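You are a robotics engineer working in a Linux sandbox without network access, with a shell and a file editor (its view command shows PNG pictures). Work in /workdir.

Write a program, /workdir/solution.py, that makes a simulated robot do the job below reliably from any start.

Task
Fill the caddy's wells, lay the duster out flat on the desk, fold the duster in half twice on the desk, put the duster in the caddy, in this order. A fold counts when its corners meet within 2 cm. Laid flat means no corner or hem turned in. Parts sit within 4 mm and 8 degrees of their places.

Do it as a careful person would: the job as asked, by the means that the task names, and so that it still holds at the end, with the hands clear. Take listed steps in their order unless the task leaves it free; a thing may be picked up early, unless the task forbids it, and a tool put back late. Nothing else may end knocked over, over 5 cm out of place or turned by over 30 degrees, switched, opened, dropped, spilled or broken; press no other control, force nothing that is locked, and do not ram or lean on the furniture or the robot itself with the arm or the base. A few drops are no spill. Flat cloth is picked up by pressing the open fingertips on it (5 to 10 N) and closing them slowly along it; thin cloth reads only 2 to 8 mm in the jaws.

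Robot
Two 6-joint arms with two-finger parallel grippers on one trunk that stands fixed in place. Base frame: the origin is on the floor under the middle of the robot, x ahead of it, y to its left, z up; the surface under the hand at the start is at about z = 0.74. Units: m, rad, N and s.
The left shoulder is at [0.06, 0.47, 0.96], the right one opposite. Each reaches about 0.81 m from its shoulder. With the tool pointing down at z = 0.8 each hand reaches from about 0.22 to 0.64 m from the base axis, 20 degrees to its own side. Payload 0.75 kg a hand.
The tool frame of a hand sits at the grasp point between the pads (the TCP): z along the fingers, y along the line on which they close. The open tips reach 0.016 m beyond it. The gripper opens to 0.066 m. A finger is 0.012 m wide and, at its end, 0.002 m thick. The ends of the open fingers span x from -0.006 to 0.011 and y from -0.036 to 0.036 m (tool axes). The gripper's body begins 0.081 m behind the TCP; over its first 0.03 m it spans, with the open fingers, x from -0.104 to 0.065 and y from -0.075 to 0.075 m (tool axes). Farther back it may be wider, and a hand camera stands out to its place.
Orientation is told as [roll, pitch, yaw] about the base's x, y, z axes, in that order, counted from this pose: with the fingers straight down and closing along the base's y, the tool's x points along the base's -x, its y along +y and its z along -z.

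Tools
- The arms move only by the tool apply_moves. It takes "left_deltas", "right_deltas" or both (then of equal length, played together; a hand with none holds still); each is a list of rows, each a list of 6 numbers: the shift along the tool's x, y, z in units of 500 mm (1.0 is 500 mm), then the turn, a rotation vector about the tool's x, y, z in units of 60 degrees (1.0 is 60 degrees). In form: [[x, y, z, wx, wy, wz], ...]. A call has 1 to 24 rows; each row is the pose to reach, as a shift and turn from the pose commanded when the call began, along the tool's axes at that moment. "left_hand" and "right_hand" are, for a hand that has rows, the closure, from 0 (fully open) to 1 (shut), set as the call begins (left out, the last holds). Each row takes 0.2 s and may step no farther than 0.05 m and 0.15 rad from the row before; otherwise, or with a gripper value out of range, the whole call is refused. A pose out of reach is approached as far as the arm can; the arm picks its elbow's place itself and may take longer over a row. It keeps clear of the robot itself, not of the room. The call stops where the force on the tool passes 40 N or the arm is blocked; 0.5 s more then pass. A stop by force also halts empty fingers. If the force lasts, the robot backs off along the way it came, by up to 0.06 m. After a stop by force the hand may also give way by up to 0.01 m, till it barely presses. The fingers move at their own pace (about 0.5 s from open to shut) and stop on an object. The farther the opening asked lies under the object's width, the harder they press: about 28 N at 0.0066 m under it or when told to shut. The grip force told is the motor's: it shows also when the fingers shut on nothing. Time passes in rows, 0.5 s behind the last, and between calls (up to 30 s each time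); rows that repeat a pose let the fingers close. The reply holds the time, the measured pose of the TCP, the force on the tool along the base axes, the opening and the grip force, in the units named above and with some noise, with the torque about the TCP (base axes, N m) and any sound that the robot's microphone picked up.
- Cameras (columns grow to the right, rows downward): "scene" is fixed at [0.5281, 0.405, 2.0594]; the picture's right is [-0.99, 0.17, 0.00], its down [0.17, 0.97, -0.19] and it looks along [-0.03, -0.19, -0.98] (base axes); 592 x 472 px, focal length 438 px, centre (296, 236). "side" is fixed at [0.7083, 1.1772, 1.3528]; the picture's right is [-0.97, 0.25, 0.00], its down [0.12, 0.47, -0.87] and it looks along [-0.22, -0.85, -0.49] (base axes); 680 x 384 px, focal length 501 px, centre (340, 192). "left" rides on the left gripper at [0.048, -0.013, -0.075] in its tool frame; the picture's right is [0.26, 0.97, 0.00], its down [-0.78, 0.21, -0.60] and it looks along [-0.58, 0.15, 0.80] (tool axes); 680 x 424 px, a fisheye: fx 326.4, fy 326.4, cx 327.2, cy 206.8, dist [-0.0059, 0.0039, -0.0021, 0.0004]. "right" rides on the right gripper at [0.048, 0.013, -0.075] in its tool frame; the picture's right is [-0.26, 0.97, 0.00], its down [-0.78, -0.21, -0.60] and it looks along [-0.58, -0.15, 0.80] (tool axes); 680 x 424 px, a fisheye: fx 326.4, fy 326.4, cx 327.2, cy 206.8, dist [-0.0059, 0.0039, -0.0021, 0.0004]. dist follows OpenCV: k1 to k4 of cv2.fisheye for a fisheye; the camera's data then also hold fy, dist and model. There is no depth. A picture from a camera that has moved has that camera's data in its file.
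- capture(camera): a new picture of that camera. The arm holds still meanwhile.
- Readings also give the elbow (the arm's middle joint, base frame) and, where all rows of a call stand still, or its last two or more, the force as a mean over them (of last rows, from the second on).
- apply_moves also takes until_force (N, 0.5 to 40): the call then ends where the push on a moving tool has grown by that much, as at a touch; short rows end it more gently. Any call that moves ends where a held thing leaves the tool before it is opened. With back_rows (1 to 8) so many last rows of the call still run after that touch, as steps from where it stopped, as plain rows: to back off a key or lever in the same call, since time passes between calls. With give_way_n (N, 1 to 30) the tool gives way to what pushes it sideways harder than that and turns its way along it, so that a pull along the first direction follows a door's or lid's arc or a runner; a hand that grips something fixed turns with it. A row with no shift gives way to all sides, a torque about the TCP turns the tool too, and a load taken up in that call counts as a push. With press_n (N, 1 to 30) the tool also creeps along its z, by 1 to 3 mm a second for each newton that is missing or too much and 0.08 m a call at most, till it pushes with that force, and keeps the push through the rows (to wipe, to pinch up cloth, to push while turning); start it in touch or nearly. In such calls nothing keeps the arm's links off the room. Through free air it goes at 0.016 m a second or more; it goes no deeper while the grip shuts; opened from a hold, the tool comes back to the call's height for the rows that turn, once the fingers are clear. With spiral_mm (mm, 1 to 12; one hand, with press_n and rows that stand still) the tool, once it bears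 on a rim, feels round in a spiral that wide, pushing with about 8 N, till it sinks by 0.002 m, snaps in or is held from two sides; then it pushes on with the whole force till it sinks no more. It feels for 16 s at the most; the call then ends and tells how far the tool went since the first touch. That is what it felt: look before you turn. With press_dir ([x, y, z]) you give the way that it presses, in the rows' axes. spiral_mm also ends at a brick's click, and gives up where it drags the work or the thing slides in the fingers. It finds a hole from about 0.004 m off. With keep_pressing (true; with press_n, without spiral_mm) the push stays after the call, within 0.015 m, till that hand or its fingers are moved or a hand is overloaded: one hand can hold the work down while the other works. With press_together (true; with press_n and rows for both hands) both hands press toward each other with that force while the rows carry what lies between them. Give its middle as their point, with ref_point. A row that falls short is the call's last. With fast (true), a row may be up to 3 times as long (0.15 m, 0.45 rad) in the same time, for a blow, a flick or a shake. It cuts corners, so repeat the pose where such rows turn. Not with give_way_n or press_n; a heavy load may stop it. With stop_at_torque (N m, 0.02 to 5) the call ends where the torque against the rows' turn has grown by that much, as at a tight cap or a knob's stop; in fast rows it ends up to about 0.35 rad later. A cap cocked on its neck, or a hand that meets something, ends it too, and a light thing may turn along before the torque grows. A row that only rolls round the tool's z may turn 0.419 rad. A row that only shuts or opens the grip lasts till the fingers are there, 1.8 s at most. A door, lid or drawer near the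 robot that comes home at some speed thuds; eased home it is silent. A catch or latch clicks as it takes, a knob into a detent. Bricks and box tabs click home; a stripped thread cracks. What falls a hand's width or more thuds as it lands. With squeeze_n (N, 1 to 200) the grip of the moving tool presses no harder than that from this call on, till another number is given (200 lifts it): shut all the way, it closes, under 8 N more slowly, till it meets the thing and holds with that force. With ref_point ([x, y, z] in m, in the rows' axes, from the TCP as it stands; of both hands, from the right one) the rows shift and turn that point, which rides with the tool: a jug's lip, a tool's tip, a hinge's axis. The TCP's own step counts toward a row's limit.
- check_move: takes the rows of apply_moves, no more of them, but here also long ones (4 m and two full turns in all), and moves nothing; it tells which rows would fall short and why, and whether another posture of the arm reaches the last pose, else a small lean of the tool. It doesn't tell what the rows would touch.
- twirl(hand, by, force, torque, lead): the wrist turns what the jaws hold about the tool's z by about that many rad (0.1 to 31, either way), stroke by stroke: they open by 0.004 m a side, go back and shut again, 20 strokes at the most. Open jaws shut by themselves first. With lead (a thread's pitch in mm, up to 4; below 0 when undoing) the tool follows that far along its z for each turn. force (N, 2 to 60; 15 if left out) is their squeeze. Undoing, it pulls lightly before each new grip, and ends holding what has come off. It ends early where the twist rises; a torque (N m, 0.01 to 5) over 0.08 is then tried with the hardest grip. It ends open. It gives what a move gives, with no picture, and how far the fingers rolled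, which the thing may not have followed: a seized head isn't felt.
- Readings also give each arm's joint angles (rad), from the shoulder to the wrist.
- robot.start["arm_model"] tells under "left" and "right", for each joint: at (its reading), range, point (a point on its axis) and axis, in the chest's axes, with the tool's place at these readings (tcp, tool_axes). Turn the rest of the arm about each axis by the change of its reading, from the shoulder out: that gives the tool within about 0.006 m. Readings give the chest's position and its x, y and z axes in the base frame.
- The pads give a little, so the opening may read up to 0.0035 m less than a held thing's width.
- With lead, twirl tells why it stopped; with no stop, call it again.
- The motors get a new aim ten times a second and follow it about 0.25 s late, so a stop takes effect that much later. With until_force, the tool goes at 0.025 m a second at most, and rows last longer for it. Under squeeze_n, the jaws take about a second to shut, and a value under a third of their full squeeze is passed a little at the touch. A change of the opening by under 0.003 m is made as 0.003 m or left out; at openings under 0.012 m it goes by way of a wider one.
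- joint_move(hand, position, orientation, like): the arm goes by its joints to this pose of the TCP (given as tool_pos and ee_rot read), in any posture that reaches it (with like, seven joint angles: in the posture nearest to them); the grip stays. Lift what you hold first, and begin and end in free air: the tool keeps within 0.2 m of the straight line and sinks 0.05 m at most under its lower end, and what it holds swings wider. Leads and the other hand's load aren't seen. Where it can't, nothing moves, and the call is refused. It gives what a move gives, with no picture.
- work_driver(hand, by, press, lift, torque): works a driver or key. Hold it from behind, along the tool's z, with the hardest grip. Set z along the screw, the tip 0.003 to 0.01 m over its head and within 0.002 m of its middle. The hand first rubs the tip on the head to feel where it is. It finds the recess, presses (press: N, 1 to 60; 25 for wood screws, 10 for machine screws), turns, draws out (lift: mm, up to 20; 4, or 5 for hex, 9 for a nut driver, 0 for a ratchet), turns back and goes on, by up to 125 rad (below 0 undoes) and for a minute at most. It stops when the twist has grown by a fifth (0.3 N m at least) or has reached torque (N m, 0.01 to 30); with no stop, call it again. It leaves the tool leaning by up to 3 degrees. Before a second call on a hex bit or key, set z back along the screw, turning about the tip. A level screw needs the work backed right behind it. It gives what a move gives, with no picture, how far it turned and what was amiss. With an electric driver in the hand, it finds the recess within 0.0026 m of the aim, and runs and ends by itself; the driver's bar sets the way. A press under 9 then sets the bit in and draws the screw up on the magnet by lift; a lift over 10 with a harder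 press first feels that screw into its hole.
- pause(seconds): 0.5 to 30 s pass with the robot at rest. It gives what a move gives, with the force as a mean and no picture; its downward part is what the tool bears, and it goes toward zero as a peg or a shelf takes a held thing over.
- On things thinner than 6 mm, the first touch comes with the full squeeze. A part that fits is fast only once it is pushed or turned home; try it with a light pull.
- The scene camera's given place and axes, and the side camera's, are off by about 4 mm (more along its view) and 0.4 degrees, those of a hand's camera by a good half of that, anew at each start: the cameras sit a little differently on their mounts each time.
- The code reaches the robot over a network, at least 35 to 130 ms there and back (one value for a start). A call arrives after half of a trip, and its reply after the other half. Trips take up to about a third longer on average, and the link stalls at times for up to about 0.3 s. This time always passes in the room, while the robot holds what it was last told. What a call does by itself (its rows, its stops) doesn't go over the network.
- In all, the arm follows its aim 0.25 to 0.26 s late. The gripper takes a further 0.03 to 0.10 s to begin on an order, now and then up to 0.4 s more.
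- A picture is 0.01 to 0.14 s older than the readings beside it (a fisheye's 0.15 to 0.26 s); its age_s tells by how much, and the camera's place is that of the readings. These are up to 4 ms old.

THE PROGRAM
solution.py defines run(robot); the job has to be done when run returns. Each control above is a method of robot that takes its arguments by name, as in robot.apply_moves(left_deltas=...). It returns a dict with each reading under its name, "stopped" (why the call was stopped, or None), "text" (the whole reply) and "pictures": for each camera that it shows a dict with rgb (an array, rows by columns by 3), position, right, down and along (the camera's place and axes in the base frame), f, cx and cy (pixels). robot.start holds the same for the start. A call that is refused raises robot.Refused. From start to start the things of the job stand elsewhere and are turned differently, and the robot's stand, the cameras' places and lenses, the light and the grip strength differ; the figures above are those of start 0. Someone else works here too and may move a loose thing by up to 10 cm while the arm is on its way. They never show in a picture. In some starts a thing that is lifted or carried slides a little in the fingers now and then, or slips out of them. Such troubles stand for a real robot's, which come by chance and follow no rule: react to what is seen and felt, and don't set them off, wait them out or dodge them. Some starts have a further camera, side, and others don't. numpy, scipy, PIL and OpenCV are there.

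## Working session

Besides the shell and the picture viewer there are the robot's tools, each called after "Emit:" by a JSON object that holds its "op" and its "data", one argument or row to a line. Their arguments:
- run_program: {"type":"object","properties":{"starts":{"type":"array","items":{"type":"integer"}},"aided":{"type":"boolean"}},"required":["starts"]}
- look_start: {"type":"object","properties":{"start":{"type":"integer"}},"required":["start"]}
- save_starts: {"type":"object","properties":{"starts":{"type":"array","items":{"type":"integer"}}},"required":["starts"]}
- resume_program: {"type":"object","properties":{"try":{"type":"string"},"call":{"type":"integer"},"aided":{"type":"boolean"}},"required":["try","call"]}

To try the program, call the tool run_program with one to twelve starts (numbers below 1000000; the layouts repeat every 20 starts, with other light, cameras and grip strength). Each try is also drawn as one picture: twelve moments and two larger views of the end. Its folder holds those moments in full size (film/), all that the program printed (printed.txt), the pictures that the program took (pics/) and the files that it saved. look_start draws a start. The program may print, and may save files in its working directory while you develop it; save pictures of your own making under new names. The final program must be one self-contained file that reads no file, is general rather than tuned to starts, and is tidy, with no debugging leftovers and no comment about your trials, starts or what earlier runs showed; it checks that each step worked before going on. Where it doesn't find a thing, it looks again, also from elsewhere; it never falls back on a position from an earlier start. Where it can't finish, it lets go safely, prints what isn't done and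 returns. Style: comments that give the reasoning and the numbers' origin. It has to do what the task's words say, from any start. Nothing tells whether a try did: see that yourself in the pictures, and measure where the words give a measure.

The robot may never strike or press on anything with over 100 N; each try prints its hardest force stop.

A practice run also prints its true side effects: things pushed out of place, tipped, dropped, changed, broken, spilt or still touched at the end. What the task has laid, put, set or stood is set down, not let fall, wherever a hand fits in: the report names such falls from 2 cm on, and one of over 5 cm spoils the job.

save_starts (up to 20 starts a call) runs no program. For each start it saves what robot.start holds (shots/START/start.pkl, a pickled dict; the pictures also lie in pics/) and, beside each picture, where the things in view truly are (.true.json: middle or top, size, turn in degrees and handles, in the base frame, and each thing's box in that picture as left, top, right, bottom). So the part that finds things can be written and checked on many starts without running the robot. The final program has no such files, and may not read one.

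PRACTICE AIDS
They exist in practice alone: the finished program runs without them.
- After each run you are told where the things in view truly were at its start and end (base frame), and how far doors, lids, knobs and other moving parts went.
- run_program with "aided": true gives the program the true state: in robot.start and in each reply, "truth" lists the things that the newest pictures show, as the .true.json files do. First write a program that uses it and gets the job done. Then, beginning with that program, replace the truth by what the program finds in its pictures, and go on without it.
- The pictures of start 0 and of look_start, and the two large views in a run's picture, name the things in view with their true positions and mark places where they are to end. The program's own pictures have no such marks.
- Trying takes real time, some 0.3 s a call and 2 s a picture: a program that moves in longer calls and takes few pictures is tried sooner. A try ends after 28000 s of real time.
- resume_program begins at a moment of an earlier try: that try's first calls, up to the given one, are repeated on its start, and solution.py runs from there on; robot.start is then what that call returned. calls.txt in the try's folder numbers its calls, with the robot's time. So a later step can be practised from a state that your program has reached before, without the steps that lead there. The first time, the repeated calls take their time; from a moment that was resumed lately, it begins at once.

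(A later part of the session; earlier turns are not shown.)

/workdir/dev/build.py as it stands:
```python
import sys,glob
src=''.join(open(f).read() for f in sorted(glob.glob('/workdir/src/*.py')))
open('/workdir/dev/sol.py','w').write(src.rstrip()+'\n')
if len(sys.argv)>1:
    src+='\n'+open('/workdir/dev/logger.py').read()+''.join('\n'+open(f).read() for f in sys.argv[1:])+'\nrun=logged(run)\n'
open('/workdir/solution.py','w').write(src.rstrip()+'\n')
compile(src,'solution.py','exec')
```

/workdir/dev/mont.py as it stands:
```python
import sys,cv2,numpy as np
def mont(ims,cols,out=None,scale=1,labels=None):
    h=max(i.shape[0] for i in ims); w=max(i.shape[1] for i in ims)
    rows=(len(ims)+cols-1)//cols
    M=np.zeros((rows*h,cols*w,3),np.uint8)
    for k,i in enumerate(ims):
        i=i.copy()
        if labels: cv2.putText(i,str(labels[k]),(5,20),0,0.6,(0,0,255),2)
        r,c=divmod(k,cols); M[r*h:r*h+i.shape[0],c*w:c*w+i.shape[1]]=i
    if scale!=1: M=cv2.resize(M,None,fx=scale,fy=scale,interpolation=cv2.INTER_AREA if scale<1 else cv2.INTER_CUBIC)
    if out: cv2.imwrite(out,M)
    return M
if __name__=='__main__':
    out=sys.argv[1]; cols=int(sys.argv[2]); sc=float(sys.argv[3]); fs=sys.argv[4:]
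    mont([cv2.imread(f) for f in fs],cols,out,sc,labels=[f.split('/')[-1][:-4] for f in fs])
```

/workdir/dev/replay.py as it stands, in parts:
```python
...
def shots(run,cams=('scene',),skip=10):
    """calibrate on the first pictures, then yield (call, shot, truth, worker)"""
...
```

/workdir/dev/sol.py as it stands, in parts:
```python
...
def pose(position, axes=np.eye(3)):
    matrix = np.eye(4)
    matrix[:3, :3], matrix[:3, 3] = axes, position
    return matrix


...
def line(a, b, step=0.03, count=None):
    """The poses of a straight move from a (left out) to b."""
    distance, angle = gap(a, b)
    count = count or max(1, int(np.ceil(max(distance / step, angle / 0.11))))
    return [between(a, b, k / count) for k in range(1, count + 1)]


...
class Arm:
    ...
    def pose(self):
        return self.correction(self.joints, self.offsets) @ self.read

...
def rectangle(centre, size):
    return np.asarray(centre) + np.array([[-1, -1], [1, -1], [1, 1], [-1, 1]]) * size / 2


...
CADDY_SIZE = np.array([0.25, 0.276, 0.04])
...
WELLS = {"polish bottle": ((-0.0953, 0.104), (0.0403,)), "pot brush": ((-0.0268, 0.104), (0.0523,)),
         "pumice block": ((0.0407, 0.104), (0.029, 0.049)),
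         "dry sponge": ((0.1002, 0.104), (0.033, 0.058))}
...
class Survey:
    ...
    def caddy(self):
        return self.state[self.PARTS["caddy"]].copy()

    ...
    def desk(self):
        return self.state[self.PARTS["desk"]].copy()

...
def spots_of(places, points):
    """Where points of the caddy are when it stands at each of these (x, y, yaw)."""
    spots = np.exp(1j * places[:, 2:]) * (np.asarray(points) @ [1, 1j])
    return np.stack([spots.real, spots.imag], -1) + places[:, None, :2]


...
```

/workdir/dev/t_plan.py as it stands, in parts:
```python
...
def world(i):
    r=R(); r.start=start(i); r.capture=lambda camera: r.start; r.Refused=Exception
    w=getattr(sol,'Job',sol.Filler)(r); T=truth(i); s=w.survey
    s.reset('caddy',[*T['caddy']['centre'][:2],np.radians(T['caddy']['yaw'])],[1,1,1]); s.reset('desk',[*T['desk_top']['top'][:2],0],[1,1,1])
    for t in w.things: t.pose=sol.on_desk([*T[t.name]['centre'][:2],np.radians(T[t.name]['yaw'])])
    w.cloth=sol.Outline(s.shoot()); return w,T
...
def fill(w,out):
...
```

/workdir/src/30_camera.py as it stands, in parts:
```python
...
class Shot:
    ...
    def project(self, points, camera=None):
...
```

View /tmp/m.png

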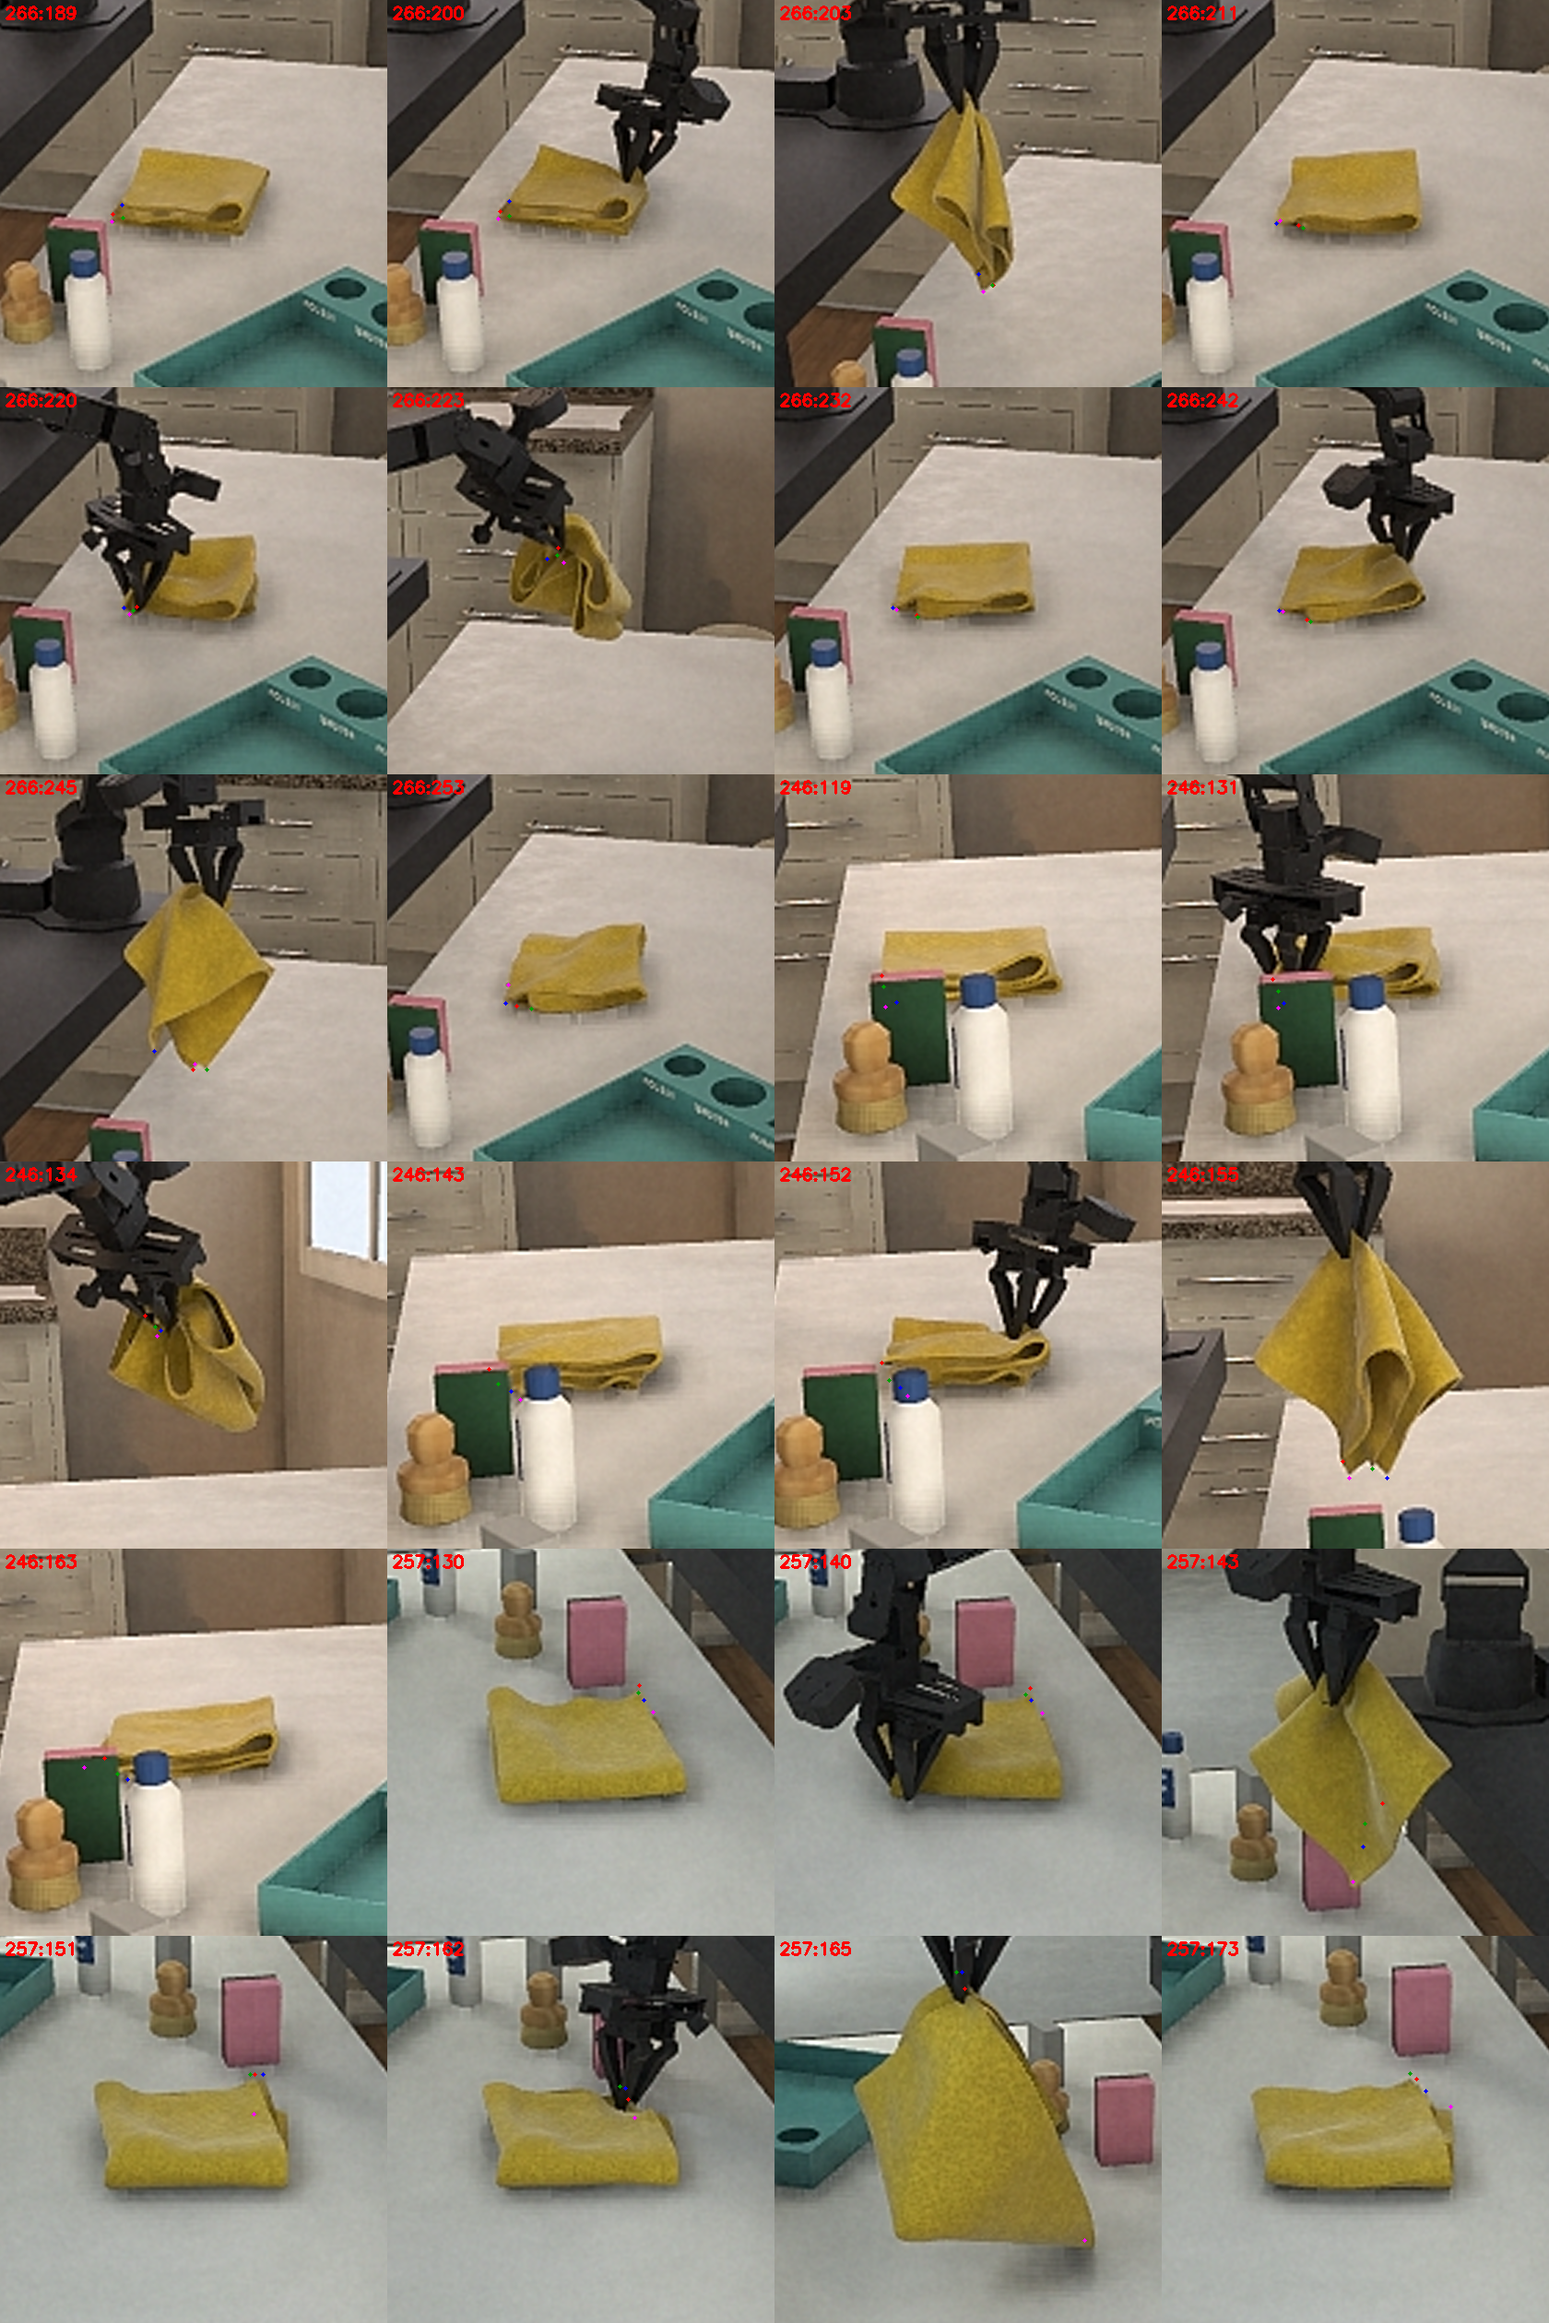

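```bash
cd /workdir && cat src/60_caddy.py && cat dev/layouts.py && cat dev/t_plan.py && grep -n "CADDY_\|TRAY\|WELLS\|^STAND" src/35_solids.py src/40_survey.py | head -20
```

```text
# ---------------------------------------------------------------------------------------------
# Shifting the caddy. Its wells may lie beyond the arms' reach, and it may stand where the hands
# need room for the duster. It is slid by a wall of its tray, and put back in the end.
# ---------------------------------------------------------------------------------------------
WALL_GRIPS = ([(x, -0.1363, 0.0) for x in (-0.07, 0, 0.07)]         # x, y and the wall's heading
              + [(x, y, np.pi / 2) for x in (-0.1233, 0.1233) for y in (-0.09, -0.04, 0.005)])
WALL_OPENING = 0.032
EASY_REACH = 0.6                            # from the shoulder, with the fingers straight down


def spots_of(places, points):
    """Where points of the caddy are when it stands at each of these (x, y, yaw)."""
    spots = np.exp(1j * places[:, 2:]) * (np.asarray(points) @ [1, 1j])
    return np.stack([spots.real, spots.imag], -1) + places[:, None, :2]


def room_at(places, points):
    """How far the nearest of these points is from the caddy at each of these places."""
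    local = ((points @ [1, 1j]) - (places[:, :2] @ [1, 1j])[:, None]) * np.exp(-1j * places[:, 2:])
    out = np.abs(np.stack([local.real, local.imag], -1)) - CADDY_SIZE[:2] / 2
    return (norm(np.maximum(out, 0)) + np.minimum(out.max(-1), 0)).min(1)


class Porter(Worker):
    @property
    def flat_y(self):
        """The duster is laid out where both hands reach it, with room for the caddy on its right."""
        return np.clip(self.survey.desk[1] - DESK_SIZE[1] / 2 + 0.46, 0.125, 0.17)

    def caddy_goal(self, cost_of):
        """The best place that the caddy can be slid to without touching anything (or None).

        A cost of 1 is worth 0.1 m or 45 degrees of sliding, and so is sliding it at all.
        """
        now, desk = self.survey.caddy, self.survey.desk
        moves = lattice((-20, -20, -18), (20, 20, 18), 1) * [0.02, 0.02, np.pi / 18]
        corners = spots_of(now + moves, rectangle((0, 0), CADDY_SIZE[:2])) - desk[:2]
        # It may jut out a little over the desk's right end; the wall behind it mustn't touch.
        fits = ((corners > -DESK_SIZE / 2 - [0, 0.07]) & (corners < DESK_SIZE / 2 - 0.01)).all((1, 2))
        fits &= corners[..., 0].min(1) + desk[0] > STAND_FRONT + 0.03
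        fits &= self.holdable(now + moves, [self.right], EASY_REACH - 0.015)
        cost = cost_of(now + moves) + np.where(
            moves.any(1), np.where(fits, 1, np.inf) + norm(moves[:, :2]) / 0.1 + np.abs(moves[:, 2]) / 0.8, 0)
        order = np.argsort(cost)[:min(4000, np.isfinite(cost).sum())]
        points = [thing.filling(thing.pose)[:, :2] for thing in self.others() if not thing.in_well]
        points = np.vstack(points + [self.cloth.points[::10] if self.cloth.found else np.zeros((1, 2))])
        points = np.unique(np.round(points / 0.008), axis=0) * 0.008
        if not len(order):
            return None
        # It strays by up to 2 cm from its way, so nothing may come nearer than it is or than that.
        ways = [now + part * moves[order] for part in np.linspace(0, 1, 13)]
        room = np.min([np.where(self.holdable(places, self.body.arms, EASY_REACH + 0.04 * (k < 5)),
                                room_at(places, points), -1) for k, places in enumerate(ways)], 0)
        room[~moves[order].any(1)] = 1
        cost = cost[order] + np.where(room < min(0.02, room_at(now[None], points)[0] - 0.002), np.inf,
                                      np.maximum(0.045 - room, 0) / 0.025)
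        return now + moves[order[cost.argmin()]] if np.isfinite(cost.min()) else None

    @staticmethod
    def holdable(places, arms, reach):
        grips = spots_of(places, np.array(WALL_GRIPS)[:, :2])
        return np.min([norm(grips - arm.shoulder[:2]).min(1) for arm in arms], 0) < reach

    def hindrance(self, places):
        """The cost of having the caddy at these places while the hands work on the duster.

        The hands need room beside its right hem, and more where they lean over: at the far corner
        and at the end of the second fold. The filled wells stand higher than the tray.
        """
        right = self.flat_y - DUSTER_SIDE / 2
        hem = lattice((0.28, right), (0.7, right + 0.2), 0.04)
        corner, fold = np.array([[0.56, right - 0.04]]), np.array([[0.43, right - 0.11]])
        wells = spots_of(places, [middle for middle, _ in WELLS.values()])
        tray = norm(spots_of(places, [TRAY_MIDDLE])[:, 0] - self.right.shoulder[:2])
        lacks = [(0.055 - room_at(places, hem)) / 0.006, (0.08 - room_at(places, corner)) / 0.04,
                 (wells[..., 1].max(1) - right + 0.145) / 0.012, (0.16 - norm(wells - corner).min(1)) / 0.03,
                 np.minimum(np.maximum(0.04 - room_at(places, fold), 0.1 - norm(wells - fold).min(1)) / 0.03, 1),
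                 (tray - 0.55) / 0.03, (tray - 0.62) / 0.01, (0.33 - tray) / 0.02,
                 -desk_margin(self.survey.desk, wells.mean(1)) / 0.005]     # it might tip off the desk
        return np.maximum(lacks, 0).sum(0)

    def make_room(self):
        """Shift the caddy if that pays. Tells whether it did."""
        now = self.survey.caddy
        goal = self.caddy_goal(self.hindrance) if self.hindrance(now[None])[0] > 1.5 else None
        if goal is None or np.all(goal == now):
            return False
        self.slide_caddy(goal)
        return True

    def wall_grip(self, places):
        """The arm and the grip (in the caddy's frame) that last longest along these places."""
        move, options = places[-1] - places[0], []
        twist = 0.7 * np.clip(move[2] / 0.3, -1, 1)
        things = [(thing.in_well, thing) for thing in self.others()]
        for arm, (x, y, along), flip, lean in itertools.product(
                self.body.arms, WALL_GRIPS, (0, np.pi), (0, 0.25, -0.25, 0.5, -0.5)):
            grip = pose([x, y, CADDY_SIZE[2] - 0.003], tool_axes(along + flip, lean))
            first = on_desk(places[0]) @ grip
            if not arm.reaches(shifted(first, UP * 0.05), first):
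                continue
            count, last = 0, first
            for place in places:
                hands = [twisted(on_desk(place) @ grip, twist * part) for part in (0, 1)]
                back = on_desk(self.survey.caddy) @ inverse(on_desk(place))     # for what rides along
                points = hand_points(WALL_OPENING)
                if not arm.reaches(last, *hands) or clearance(points, hands, [STAND]) < 0.01 or any(
                        clearance(points, [back @ hand if rides else hand for hand in hands], [thing]) < 0.008
                        for rides, thing in things):
                    break
                count, last = count + 1, hands[0]
            # The grip is little more than a pivot: it does best in line with the way, and pulling.
            lever = about_z(places[0][2])[:2, :2] @ [x, y]
            strain = abs(lever @ left_of(move)) * 30 - lever @ move[:2] * 10
            options.append((-count + abs(lean) + strain + 0.3 * (lean < 0), count, arm, grip))
        options = [option for option in options if option[1] > 1]
        return min(options, key=lambda option: option[0])[1:] if options else None

    def route(self, goal):
        """The places on the way to a goal. If the hands can't pass the caddy on along the straight
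        way, and nothing is left on the desk, the way is bowed toward the robot."""
        now = self.survey.caddy
        move = goal - now
        clear = all(thing.in_well for thing in self.things) and self.lies_in_tray()
        for bow in (0, 0.04, 0.08, 0.12, 0) if clear else (0,):
            count = int(np.ceil(max((norm(move[:2]) + bow) / 0.03, abs(move[2]) / 0.17))) + 1
            places = rest = np.array([now + part * move - [bow * np.sin(np.pi * part), 0, 0]
                                      for part in np.linspace(0, 1, count)])
            while clear and len(rest) > 1 and (choice := self.wall_grip(rest)):
                rest = rest[choice[0] - 1:]
            if len(rest) == 1:
                break
        return places

    def lies_in_tray(self):
        """Whether the duster does."""
        if not self.cloth.found:
            return False
        spots = (self.cloth.points - self.survey.caddy[:2]) @ about_z(self.survey.caddy[2])[:2, :2]
        return np.all(np.abs(spots - TRAY_MIDDLE) < TRAY_SIZE / 2 + 0.004)

    def stroke(self, goal):
        """Slide the caddy toward a place as far as one grip allows."""
        now, places = self.survey.caddy, self.route(goal)
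        choice = self.wall_grip(places)
        if choice is None:
            raise Trouble("no hand can take hold of the caddy")
        count, arm, grip = choice
        self.body.grip({arm: WALL_OPENING})
        self.travel(arm, shifted(on_desk(now) @ grip, UP * 0.05))
        if not self.see_caddy(arm, 0.004).fitted or norm(self.survey.caddy - now) > 0.06:
            return
        self.body.settle({arm: shifted(on_desk(self.survey.caddy) @ grip, UP * 0.025)}, 0.002)
        self.body.go({arm: on_desk(self.survey.caddy) @ grip}, step=0.015, rest=1)
        if arm.pose[2, 3] < RIM_Z + 0.006:  # else a finger has come down on the wall
            self.body.grip({arm: 0}, rows=2, squeeze_n=200)
            self.drag_caddy(arm, grip, list(places[1:count]) + [places[count - 1]] * 3)
        self.body.grip({arm: WALL_OPENING})
        self.rise(arm, RIM_Z + 0.06)

    def drag_caddy(self, arm, grip, places):
        """The pads are narrow, so the caddy turns only once the hand is twisted well ahead of it."""
        twist, along = 0.0, unit(np.cross(UP, grip[:3, 1]))
        for place in places:
            hand = twisted(on_desk(place) @ grip, twist)
            if not arm.reaches(arm.pose, hand) or arm.width < 0.001:
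                return
            stopped = self.body.go({arm: hand}, step=0.015, rest=1)
            # Guess its place from where the hand is, and let the scene camera correct that.
            yaw = place[2] - 0.3 * (place[2] - self.survey.caddy[2])
            self.survey.reset("caddy", np.r_[(arm.pose[:3, 3] - about_z(yaw) @ grip[:3, 3])[:2], yaw],
                              [0.01, 0.01, 0.1])
            shot = self.survey.shoot()
            shot.hide(self.others())
            if not self.survey.fit(shot, 12) or (stopped and "force" in stopped):
                return
            slid = carry(inverse(on_desk(self.survey.caddy)), arm.pose[:3, 3]) - grip[:3, 3]
            miss = wrap(place[2] - self.survey.caddy[2])
            if norm(slid) > 0.025 or abs(miss) > 0.35 or (np.all(place == places[-1]) and abs(miss) < 0.035):
                return
            place_along = along * (slid @ along)
            grip, twist = shifted(grip, 0.7 * place_along), np.clip(twist + 1.2 * miss, -0.9, 0.9)

    def slide_caddy(self, goal, within=0.012):
        """The goal's yaw tells the way round. Tells whether the caddy got there."""
        turned_so_far = self.survey.caddy[2]
        for strokes in range(8):
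            turned_so_far += wrap(self.survey.caddy[2] - turned_so_far)
            move = np.r_[goal[:2] - self.survey.caddy[:2], goal[2] - turned_so_far]
            there = norm(move[:2]) < within and abs(move[2]) < 6 * within
            if there or strokes == 7:
                return there
            self.stroke(self.survey.caddy + move)
            self.overview()


def twisted(where, angle):
    return pose(where[:3, 3], about_z(angle) @ where[:3, :3])


LAYOUTS={0: [0.658, -0.248], 1: [0.543, -0.214], 2: [0.636, -0.173], 3: [0.499, -0.297], 4: [0.577, -0.357], 5: [0.555, -0.154], 6: [0.623, -0.329], 7: [0.7, -0.236], 8: [0.628, -0.114], 9: [0.653, -0.268], 10: [0.685, -0.235], 11: [0.577, -0.308], 12: [0.704, -0.207], 13: [0.642, -0.245], 14: [0.583, -0.068], 15: [0.571, -0.321], 16: [0.606, -0.1], 17: [0.672, -0.299], 18: [0.591, 0.066], 19: [0.616, -0.162]}
def layout():
    c=np.array(LOG.start_truth["caddy"]["centre"][:2]); return min(LAYOUTS,key=lambda k:norm(c-LAYOUTS[k]))
from replay import *; import cv2,time; from truth import *
class R: pass
def world(i):
    r=R(); r.start=start(i); r.capture=lambda camera: r.start; r.Refused=Exception
    w=getattr(sol,'Job',sol.Filler)(r); T=truth(i); s=w.survey
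    s.reset('caddy',[*T['caddy']['centre'][:2],np.radians(T['caddy']['yaw'])],[1,1,1]); s.reset('desk',[*T['desk_top']['top'][:2],0],[1,1,1])
    for t in w.things: t.pose=sol.on_desk([*T[t.name]['centre'][:2],np.radians(T[t.name]['yaw'])])
    w.cloth=sol.Outline(s.shoot()); return w,T
def slide(w,goal,out):
    s=w.survey; out.append('MOVE%s'%((goal-s.caddy)*[100,100,57.3]).round().astype(int).tolist())
    for k in range(5):
        now=s.caddy; move=goal-now
        if sol.norm(move)<1e-6: break
        places=w.route(goal); c=w.wall_grip(places)
        if c is None: out.append('NOGRIP'); return False
        out.append(c[1].name[0]+str(c[0])); s.reset('caddy',places[c[0]-1],[1,1,1])
    return True
def fill(w,out):
    s=w.survey; limit=.645; placed=False; home=s.caddy
    for _ in range(12):
        if all(t.in_well for t in w.things): break
        goal=None if placed else w.filling_place(limit)
        if goal is not None:
            placed=True
            if np.any(goal!=s.caddy):
                if not slide(w,goal,out): return
                continue
        m=w.next_move()
        if not m: limit-=.025; placed=False; out.append('TIGHTEN'); continue
        t,p,well=m
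        if well: out.append('%s:%s%d/%d'%(t.name[:3],p[0].name[0],np.degrees(np.arccos(-p[1][2,2])),p[2]*1000)); t.in_well=True
        else: out.append('STAGE %s:%s %s'%(t.name[:3],p[0].name[0],p[3][:2,3].round(2))); t.pose=p[3]
    goal=w.caddy_goal(w.hindrance) if w.hindrance(s.caddy[None])[0]>1.5 else s.caddy
    if goal is None: out.append('NOPARK'); return
    if np.any(goal!=s.caddy): slide(w,goal,out)
    tray=sol.carry(sol.on_desk(s.caddy),[*sol.TRAY_MIDDLE,0])[:2]-w.right.shoulder[:2]
    out.append('tray %.2f hind %.1f'%(sol.norm(tray),w.hindrance(s.caddy[None])[0]))
    y=w.flat_y; out.append('F2' if w.plan_second_fold(sol.rectangle((.435,y),np.array([.155,.313]))) else 'noF2')
    for sh in sorted(sol.lattice((-0.12, -0.12), (0.12, 0.12), 0.03), key=sol.norm):
        p=w.plan_stow(sol.rectangle((.435,y-.078),np.array([.157,.157]))+sh)
        if p: break
    out.append('stow%s %d %.2f'%(sh if sh.any() else '',np.degrees(sol.wrap(sol.heading(p[2])-s.caddy[2])),p[3]) if p else 'NOSTOW'); w.lies_in_tray=lambda: True
    if np.any(home!=s.caddy): slide(w,home,out)
if __name__=='__main__':
  for i in range(20):
    w,T=world(i); out=[]; t0=time.time(); fill(w,out)
    print(i,*out,'%.0fs'%(time.time()-t0))
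src/35_solids.py:47:STAND = Solid(pose([-0.105, 0, 0.78]), (0.6, 1.4, 0.14))
src/40_survey.py:6:CADDY_SIZE = np.array([0.25, 0.276, 0.04])
src/40_survey.py:7:TRAY_MIDDLE, TRAY_SIZE = np.array([0.0, -0.034]), np.array([0.243, 0.202])
src/40_survey.py:8:CADDY_FLOOR, RIM_Z = 0.005, DESK_Z + CADDY_SIZE[2]
src/40_survey.py:9:WELLS = {"polish bottle": ((-0.0953, 0.104), (0.0403,)), "pot brush": ((-0.0268, 0.104), (0.0523,)),
src/40_survey.py:12:STAND_FRONT, STAND_TOP = 0.19, 0.92         # the slab that the arms are bolted to
src/40_survey.py:13:CADDY_RIMS = joined([rim(middle, size, CADDY_SIZE[2], 0.004) for middle, size in WELLS.values()]
src/40_survey.py:14:                    + [rim(TRAY_MIDDLE, TRAY_SIZE, CADDY_SIZE[2], 0.008)])
src/40_survey.py:99:            outline = box_outline(CADDY_SIZE, carry(inverse(caddy), camera[:3, 3]), 0.007,
src/40_survey.py:107:                searches.append(("caddy", caddy, CADDY_RIMS, shot.teal_light, 0.03, min(reach, apart)))
src/40_survey.py:177:        teal = plan.view(shot, shot.teal, DESK_Z + CADDY_SIZE[2] / 2) > 0.14
src/40_survey.py:179:        patches = blobs(teal, 0.5 * CADDY_SIZE[0] * CADDY_SIZE[1] / plan.cell ** 2)
src/40_survey.py:183:        spots = np.array([[*middle, CADDY_SIZE[2]] for middle, _ in WELLS.values()])
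```

```bash
cd /workdir && cat > dev/t_park.py <<'EOF'
from t_plan import *
import pickle
ims=[];S={}
for i in range(20):
    w,T=world(i); s=w.survey; out=[]; first=s.caddy.copy(); things=[t.pose[:2,3].copy() for t in w.things]
    parked=[]
    def ps(c): parked.append(s.caddy.copy()); return True
    w.plan_second_fold=ps; w.plan_stow=lambda c:(0,0,np.array([1,0]),0)
    fill(w,out); c=parked[0]; S[i]=(first,c)
    im=np.full((300,390,3),255,np.uint8); P=lambda p:np.round(np.c_[195-np.asarray(p)[...,1]*260,285-np.asarray(p)[...,0]*260]).astype(np.int32)
    cv2.polylines(im,[P(sol.rectangle(s.desk[:2],sol.DESK_SIZE))],True,(150,150,150))
    for q,col in ((first,(220,220,160)),(c,(140,120,0))):
        cv2.polylines(im,[P(sol.spots_of(q[None],sol.rectangle((0,0),sol.CADDY_SIZE[:2]))[0])],True,col)
        for p in P(sol.spots_of(q[None],[m for m,_ in sol.WELLS.values()])[0]): cv2.circle(im,tuple(map(int,p)),5,col,-1)
    cv2.polylines(im,[P(sol.rectangle((.49,w.flat_y),np.array([.313,.313])))],True,(0,200,255)); cv2.polylines(im,[P(sol.rectangle((.415,w.flat_y-.078),np.array([.157,.157])))],True,(0,100,255),2)
    for a in w.body.arms: cv2.circle(im,tuple(map(int,P(a.shoulder[None,:2])[0])),int(.6*260),(0,0,200) if a.side<0 else (200,0,0),1)
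    cv2.line(im,(0,int(285-.195*260)),(390,int(285-.195*260)),(0,0,0))
    ims.append(im)
from mont import mont; mont(ims,4,'/tmp/m.png',1,list(range(20))); pickle.dump(S,open('parked.pkl','wb'))
EOF
cd dev && python3 build.py && python3 t_park.py
```

```text
(no output)
```

View /tmp/m.png

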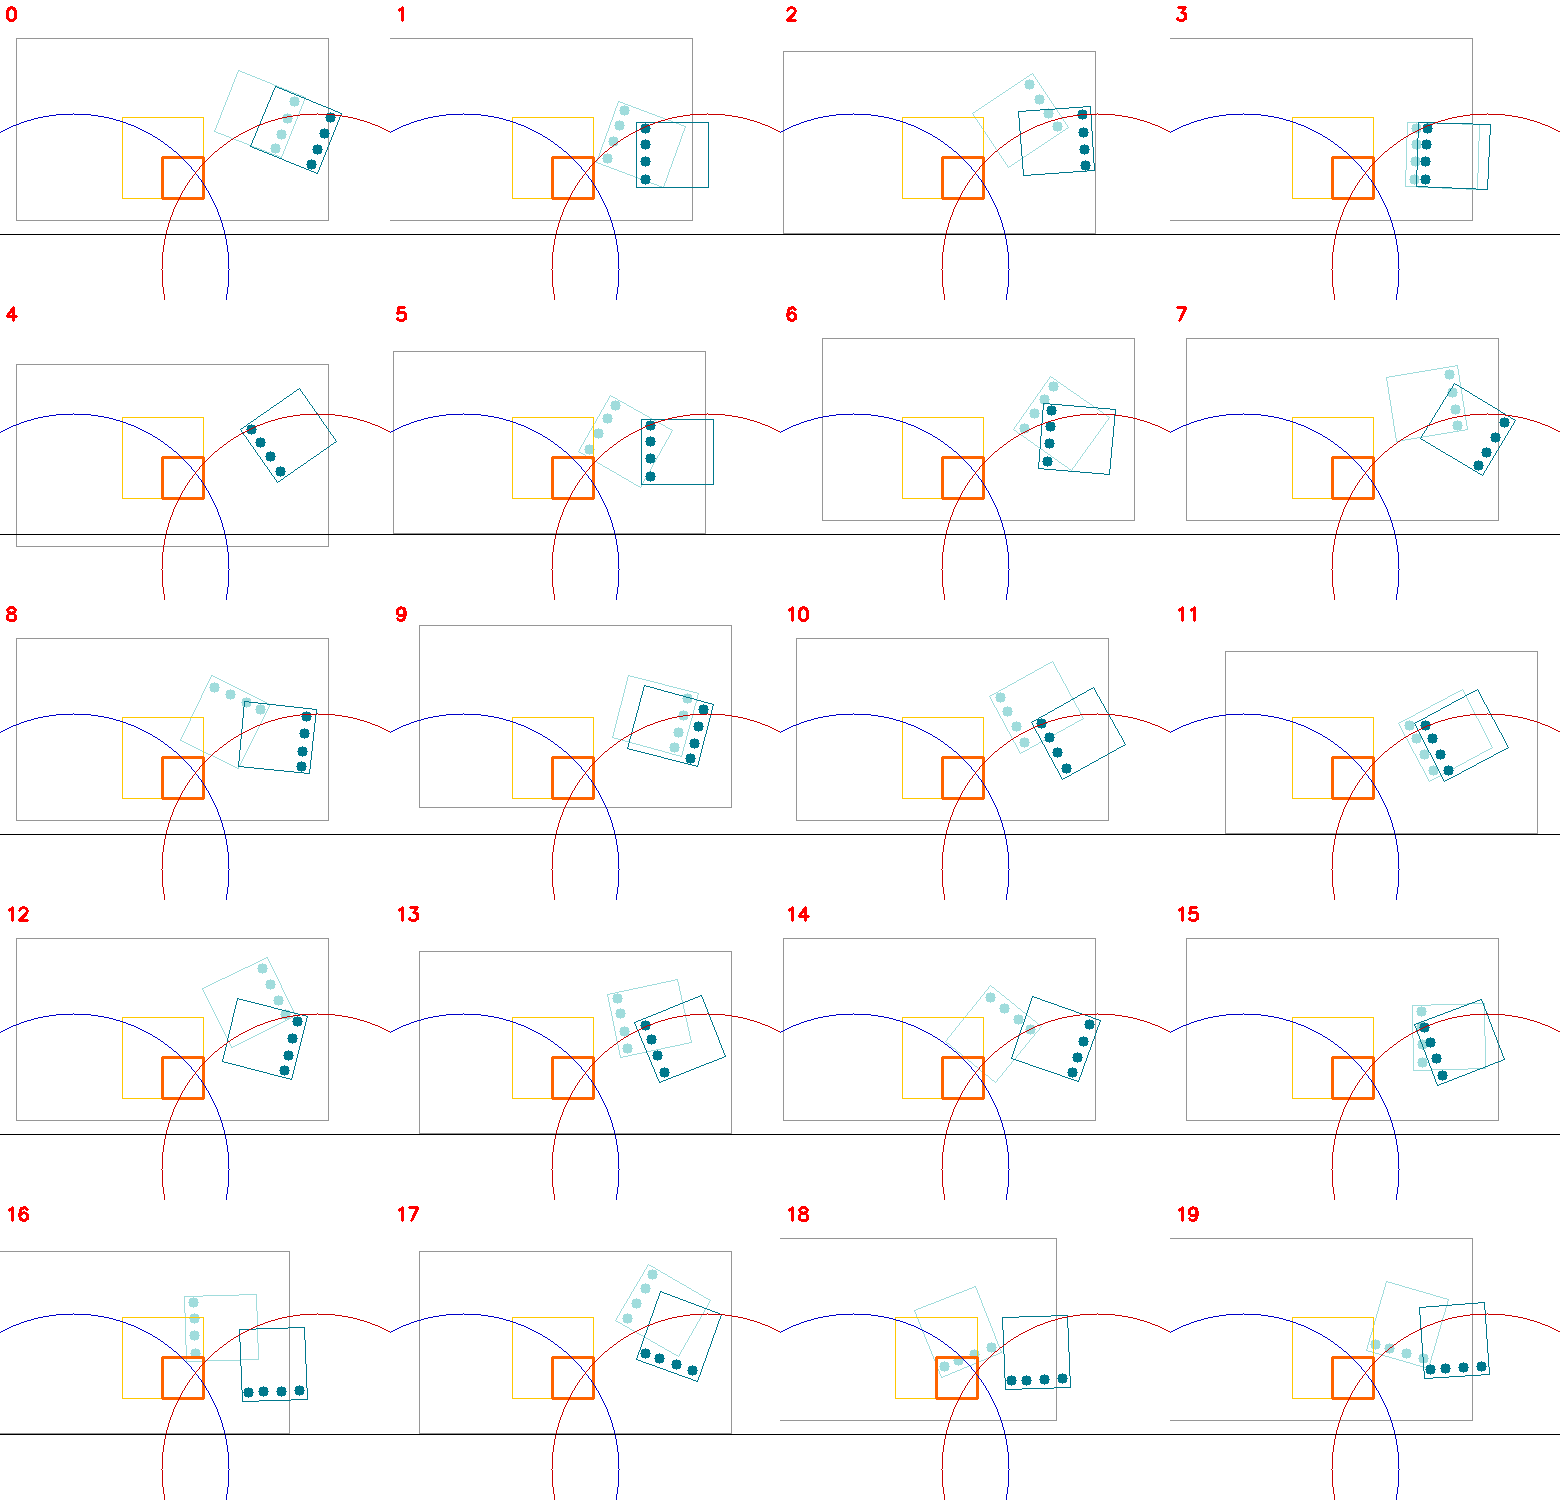

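```bash
cd /workdir/dev && cat ../src/30_camera.py | sed -n 1,135p; cat > t_v1.py <<'EOF'
from replay import *; import cv2; from mont import mont
ims=[];labs=[]
for run,lo,hi in (('246',88,100),('249',85,98),('257',97,110),('280',110,124),('266',155,169)):
    got=[(i,s,T) for i,s,T,w in shots('029_start'+run,('left','right')) if lo<=i<=hi]
    log=pickle.load(open(f'/workdir/runs/029_start{run}/log.pkl','rb'))
    for i,s,T in got[-2:]:
        im=np.asarray(log[i][2]['pictures'][s.arm.name]['rgb'])[...,::-1].copy()
        for p in s.project(np.array(T['duster']['own_corners'])) if hasattr(s,'project') else []:
            if np.all(np.abs(p)<2000): cv2.circle(im,tuple(map(int,p[:2])),4,(0,0,255),-1)
        ims.append(im);labs.append(f'{run}:{i}')
mont(ims[:8],2,'/tmp/m.png',.9,labs)
EOF
```

```text
# ---------------------------------------------------------------------------------------------
# Pictures
# ---------------------------------------------------------------------------------------------
def sample(image, pixels, border=0.0, nearest=False):
    """The image's values at an array of (column, row)."""
    pixels = np.asarray(pixels, np.float32)
    grid = pixels if pixels.ndim == 3 else pixels.reshape(1, -1, 2)
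    values = cv2.remap(image, grid, None, cv2.INTER_NEAREST if nearest else cv2.INTER_LINEAR,
                       borderValue=(border,) * 3)
    return values.reshape(pixels.shape[:-1] + image.shape[2:])


def disc(radius):
    return cv2.getStructuringElement(cv2.MORPH_ELLIPSE, (2 * radius + 1, 2 * radius + 1))


def blobs(mask, least=1):
    """The connected parts of a mask, the largest first."""
    count, labels, stats, _ = cv2.connectedComponentsWithStats(mask.astype(np.uint8))
    order = sorted(range(1, count), key=lambda k: -stats[k, cv2.CC_STAT_AREA])
    return [labels == k for k in order if stats[k, cv2.CC_STAT_AREA] >= least]


class Shot:
    """A picture with its camera. Colours are told relative to the white desk, which takes out
    the camera's cast and exposure."""

    def __init__(self, data, arm=None):
        self.arm = arm
        self.joints = arm.joints if arm else None
        u, _, vt = np.linalg.svd(np.array([data["right"], data["down"], data["along"]]).T)
        self.given = pose(data["position"], u @ vt)
        self.pose = self.given              # the Survey puts the true pose here
        self.focus = np.array([data["f"], data.get("fy", data["f"])])
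        self.centre = np.array([data["cx"], data["cy"]]) - 0.5
        self.bend = data["dist"] if data.get("model") == "fisheye" else None
        rgb = cv2.GaussianBlur(np.asarray(data["rgb"], np.float32), (0, 0), 0.8) + 3
        self.colour = rgb / self.desk_colour(rgb)
        red, green, blue = cv2.split(self.colour)
        self.light = green
        self.white = np.minimum(np.minimum(red, green), blue)
        self.teal_depth = green - red
        self.teal = (green - red) / (green + red)
        self.yellow = (green - blue) / (green + blue)
        self.teal_light = np.where(cv2.erode(self.teal, disc(1)) > 0.12, green, np.nan).astype(np.float32)
        # The robot is near black and without hue, as is the border of a fisheye's picture.
        most = np.maximum(np.maximum(red, green), blue)
        black = ((most < 0.42) & (most - self.white < 0.02 + 0.16 * most)).astype(np.uint8)
        black = cv2.morphologyEx(black, cv2.MORPH_OPEN, disc(3 if arm else 2))
        self.hidden = self.robot = cv2.dilate(black, disc(3 if arm else 2))

    def hide(self, things):
        """Take no edges from where these things are in the picture."""
        self.hidden = self.robot.copy()
        for thing in things:
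            if thing.pose is not None:
                for points, _, inward in thing.outlines(thing.pose, self.pose[:3, 3]):
                    if ((points - self.pose[:3, 3]) @ self.pose[:3, 2]).min() > 0:
                        cv2.fillPoly(self.hidden, [np.int32(self.project(points - 0.002 * inward))], 1)

    def desk_colour(self, rgb):
        """Of all that lies where the desk is, the desk has the brightest weakest channel."""
        rows, columns = np.mgrid[0:rgb.shape[0]:4, 0:rgb.shape[1]:4]
        places = self.on_plane(np.dstack([columns, rows]), DESK_Z)
        there = (np.abs(places[..., 0] - 0.55) < 0.35) & (np.abs(places[..., 1] - 0.05) < 0.6)
        colours = rgb[::4, ::4][there] if there.sum() > 300 else rgb.reshape(-1, 3)
        weakest = colours.min(axis=1)
        return np.median(colours[weakest > 0.78 * np.percentile(weakest, 96)], axis=0)

    def lens(self, angle):
        square = angle * angle
        k = self.bend
        return 1 + square * (k[0] + square * (k[1] + square * (k[2] + square * k[3])))

    def project(self, points, camera=None):
        camera = self.pose if camera is None else camera
        seen = (points - camera[:3, 3]) @ camera[:3, :3]
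        if self.bend is None:
            scale = 1 / np.maximum(seen[..., 2], 1e-3)
        else:
            radius = norm(seen[..., :2]) + 1e-12
            angle = np.arctan2(radius, seen[..., 2])
            scale = angle * self.lens(np.minimum(angle, 1.6)) / radius
        return seen[..., :2] * scale[..., None] * self.focus + self.centre

    def rays(self, pixels):
        flat = (np.asarray(pixels, float) - self.centre) / self.focus
        radius = norm(flat)[..., None] + 1e-12
        if self.bend is None:
            angle = np.arctan(radius)
        else:
            angle = radius / self.lens(radius / self.lens(radius))
        return np.concatenate([flat / radius * np.sin(angle), np.cos(angle)], -1) @ self.pose[:3, :3].T

    def on_plane(self, pixels, z):
        rays = self.rays(pixels)
        length = (z - self.pose[2, 3]) / np.minimum(rays[..., 2], -1e-3)
        return self.pose[:3, 3] + rays * length[..., None]

    def crossings(self, image, edge, reach, least, camera=None):
        """Look across each point of an edge for the image's steepest rise along its normal.
        Where the image is NaN, nothing counts.

        Gives which points found one, the pixels where, and the normals in the picture.
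        """
        points, tangents, normals = edge
        pixels = self.project(points, camera)
        across = unit(self.project(points + 1e-4 * tangents, camera) - pixels)[:, ::-1] * [1, -1]
        across *= np.sign(((self.project(points + 1e-4 * normals, camera) - pixels)
                           * across).sum(1))[:, None]
        steps = np.arange(-reach - 1.5, reach + 1.51, 0.5)
        comb = pixels[:, None] + across[:, None] * steps[None, :, None]
        profile, hidden = sample(image, comb), sample(self.hidden, comb, 1, nearest=True)
        rise = np.where(hidden[:, 4:] | hidden[:, :-4], 0, np.nan_to_num(profile[:, 4:] - profile[:, :-4]))
        best = np.clip(rise.argmax(1), 1, rise.shape[1] - 2)
        before, peak, after = (rise[np.arange(len(best)), best + k] for k in (-1, 0, 1))
        found = (peak > least) & (before > 0) & (after > 0) & (peak >= np.maximum(before, after))
        offset = steps[best + 2] + 0.25 * (before - after) / np.minimum(before - 2 * peak + after, -1e-9)
        return found, pixels + across * offset[:, None], across

    def shows(self, points, camera=None):
        return sample(self.hidden, self.project(points, camera), 1, nearest=True) == 0


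class Plan:
    """A grid on a level plane, for seeing a picture from above. Rows run along x, columns along y."""

    def __init__(self, low, high, cell):
        self.low, self.cell = np.asarray(low, float), cell
        self.xy = np.dstack(np.meshgrid(np.arange(low[0], high[0], cell),
                                        np.arange(low[1], high[1], cell), indexing="ij"))

    def view(self, shot, image, z, border=0.0):
        points = np.dstack([self.xy, np.full(self.xy.shape[:2], z)])
        return sample(image, shot.project(points), border)
```

```bash
cd /workdir/dev && python3 t_v1.py
```

```text
(no output)
```

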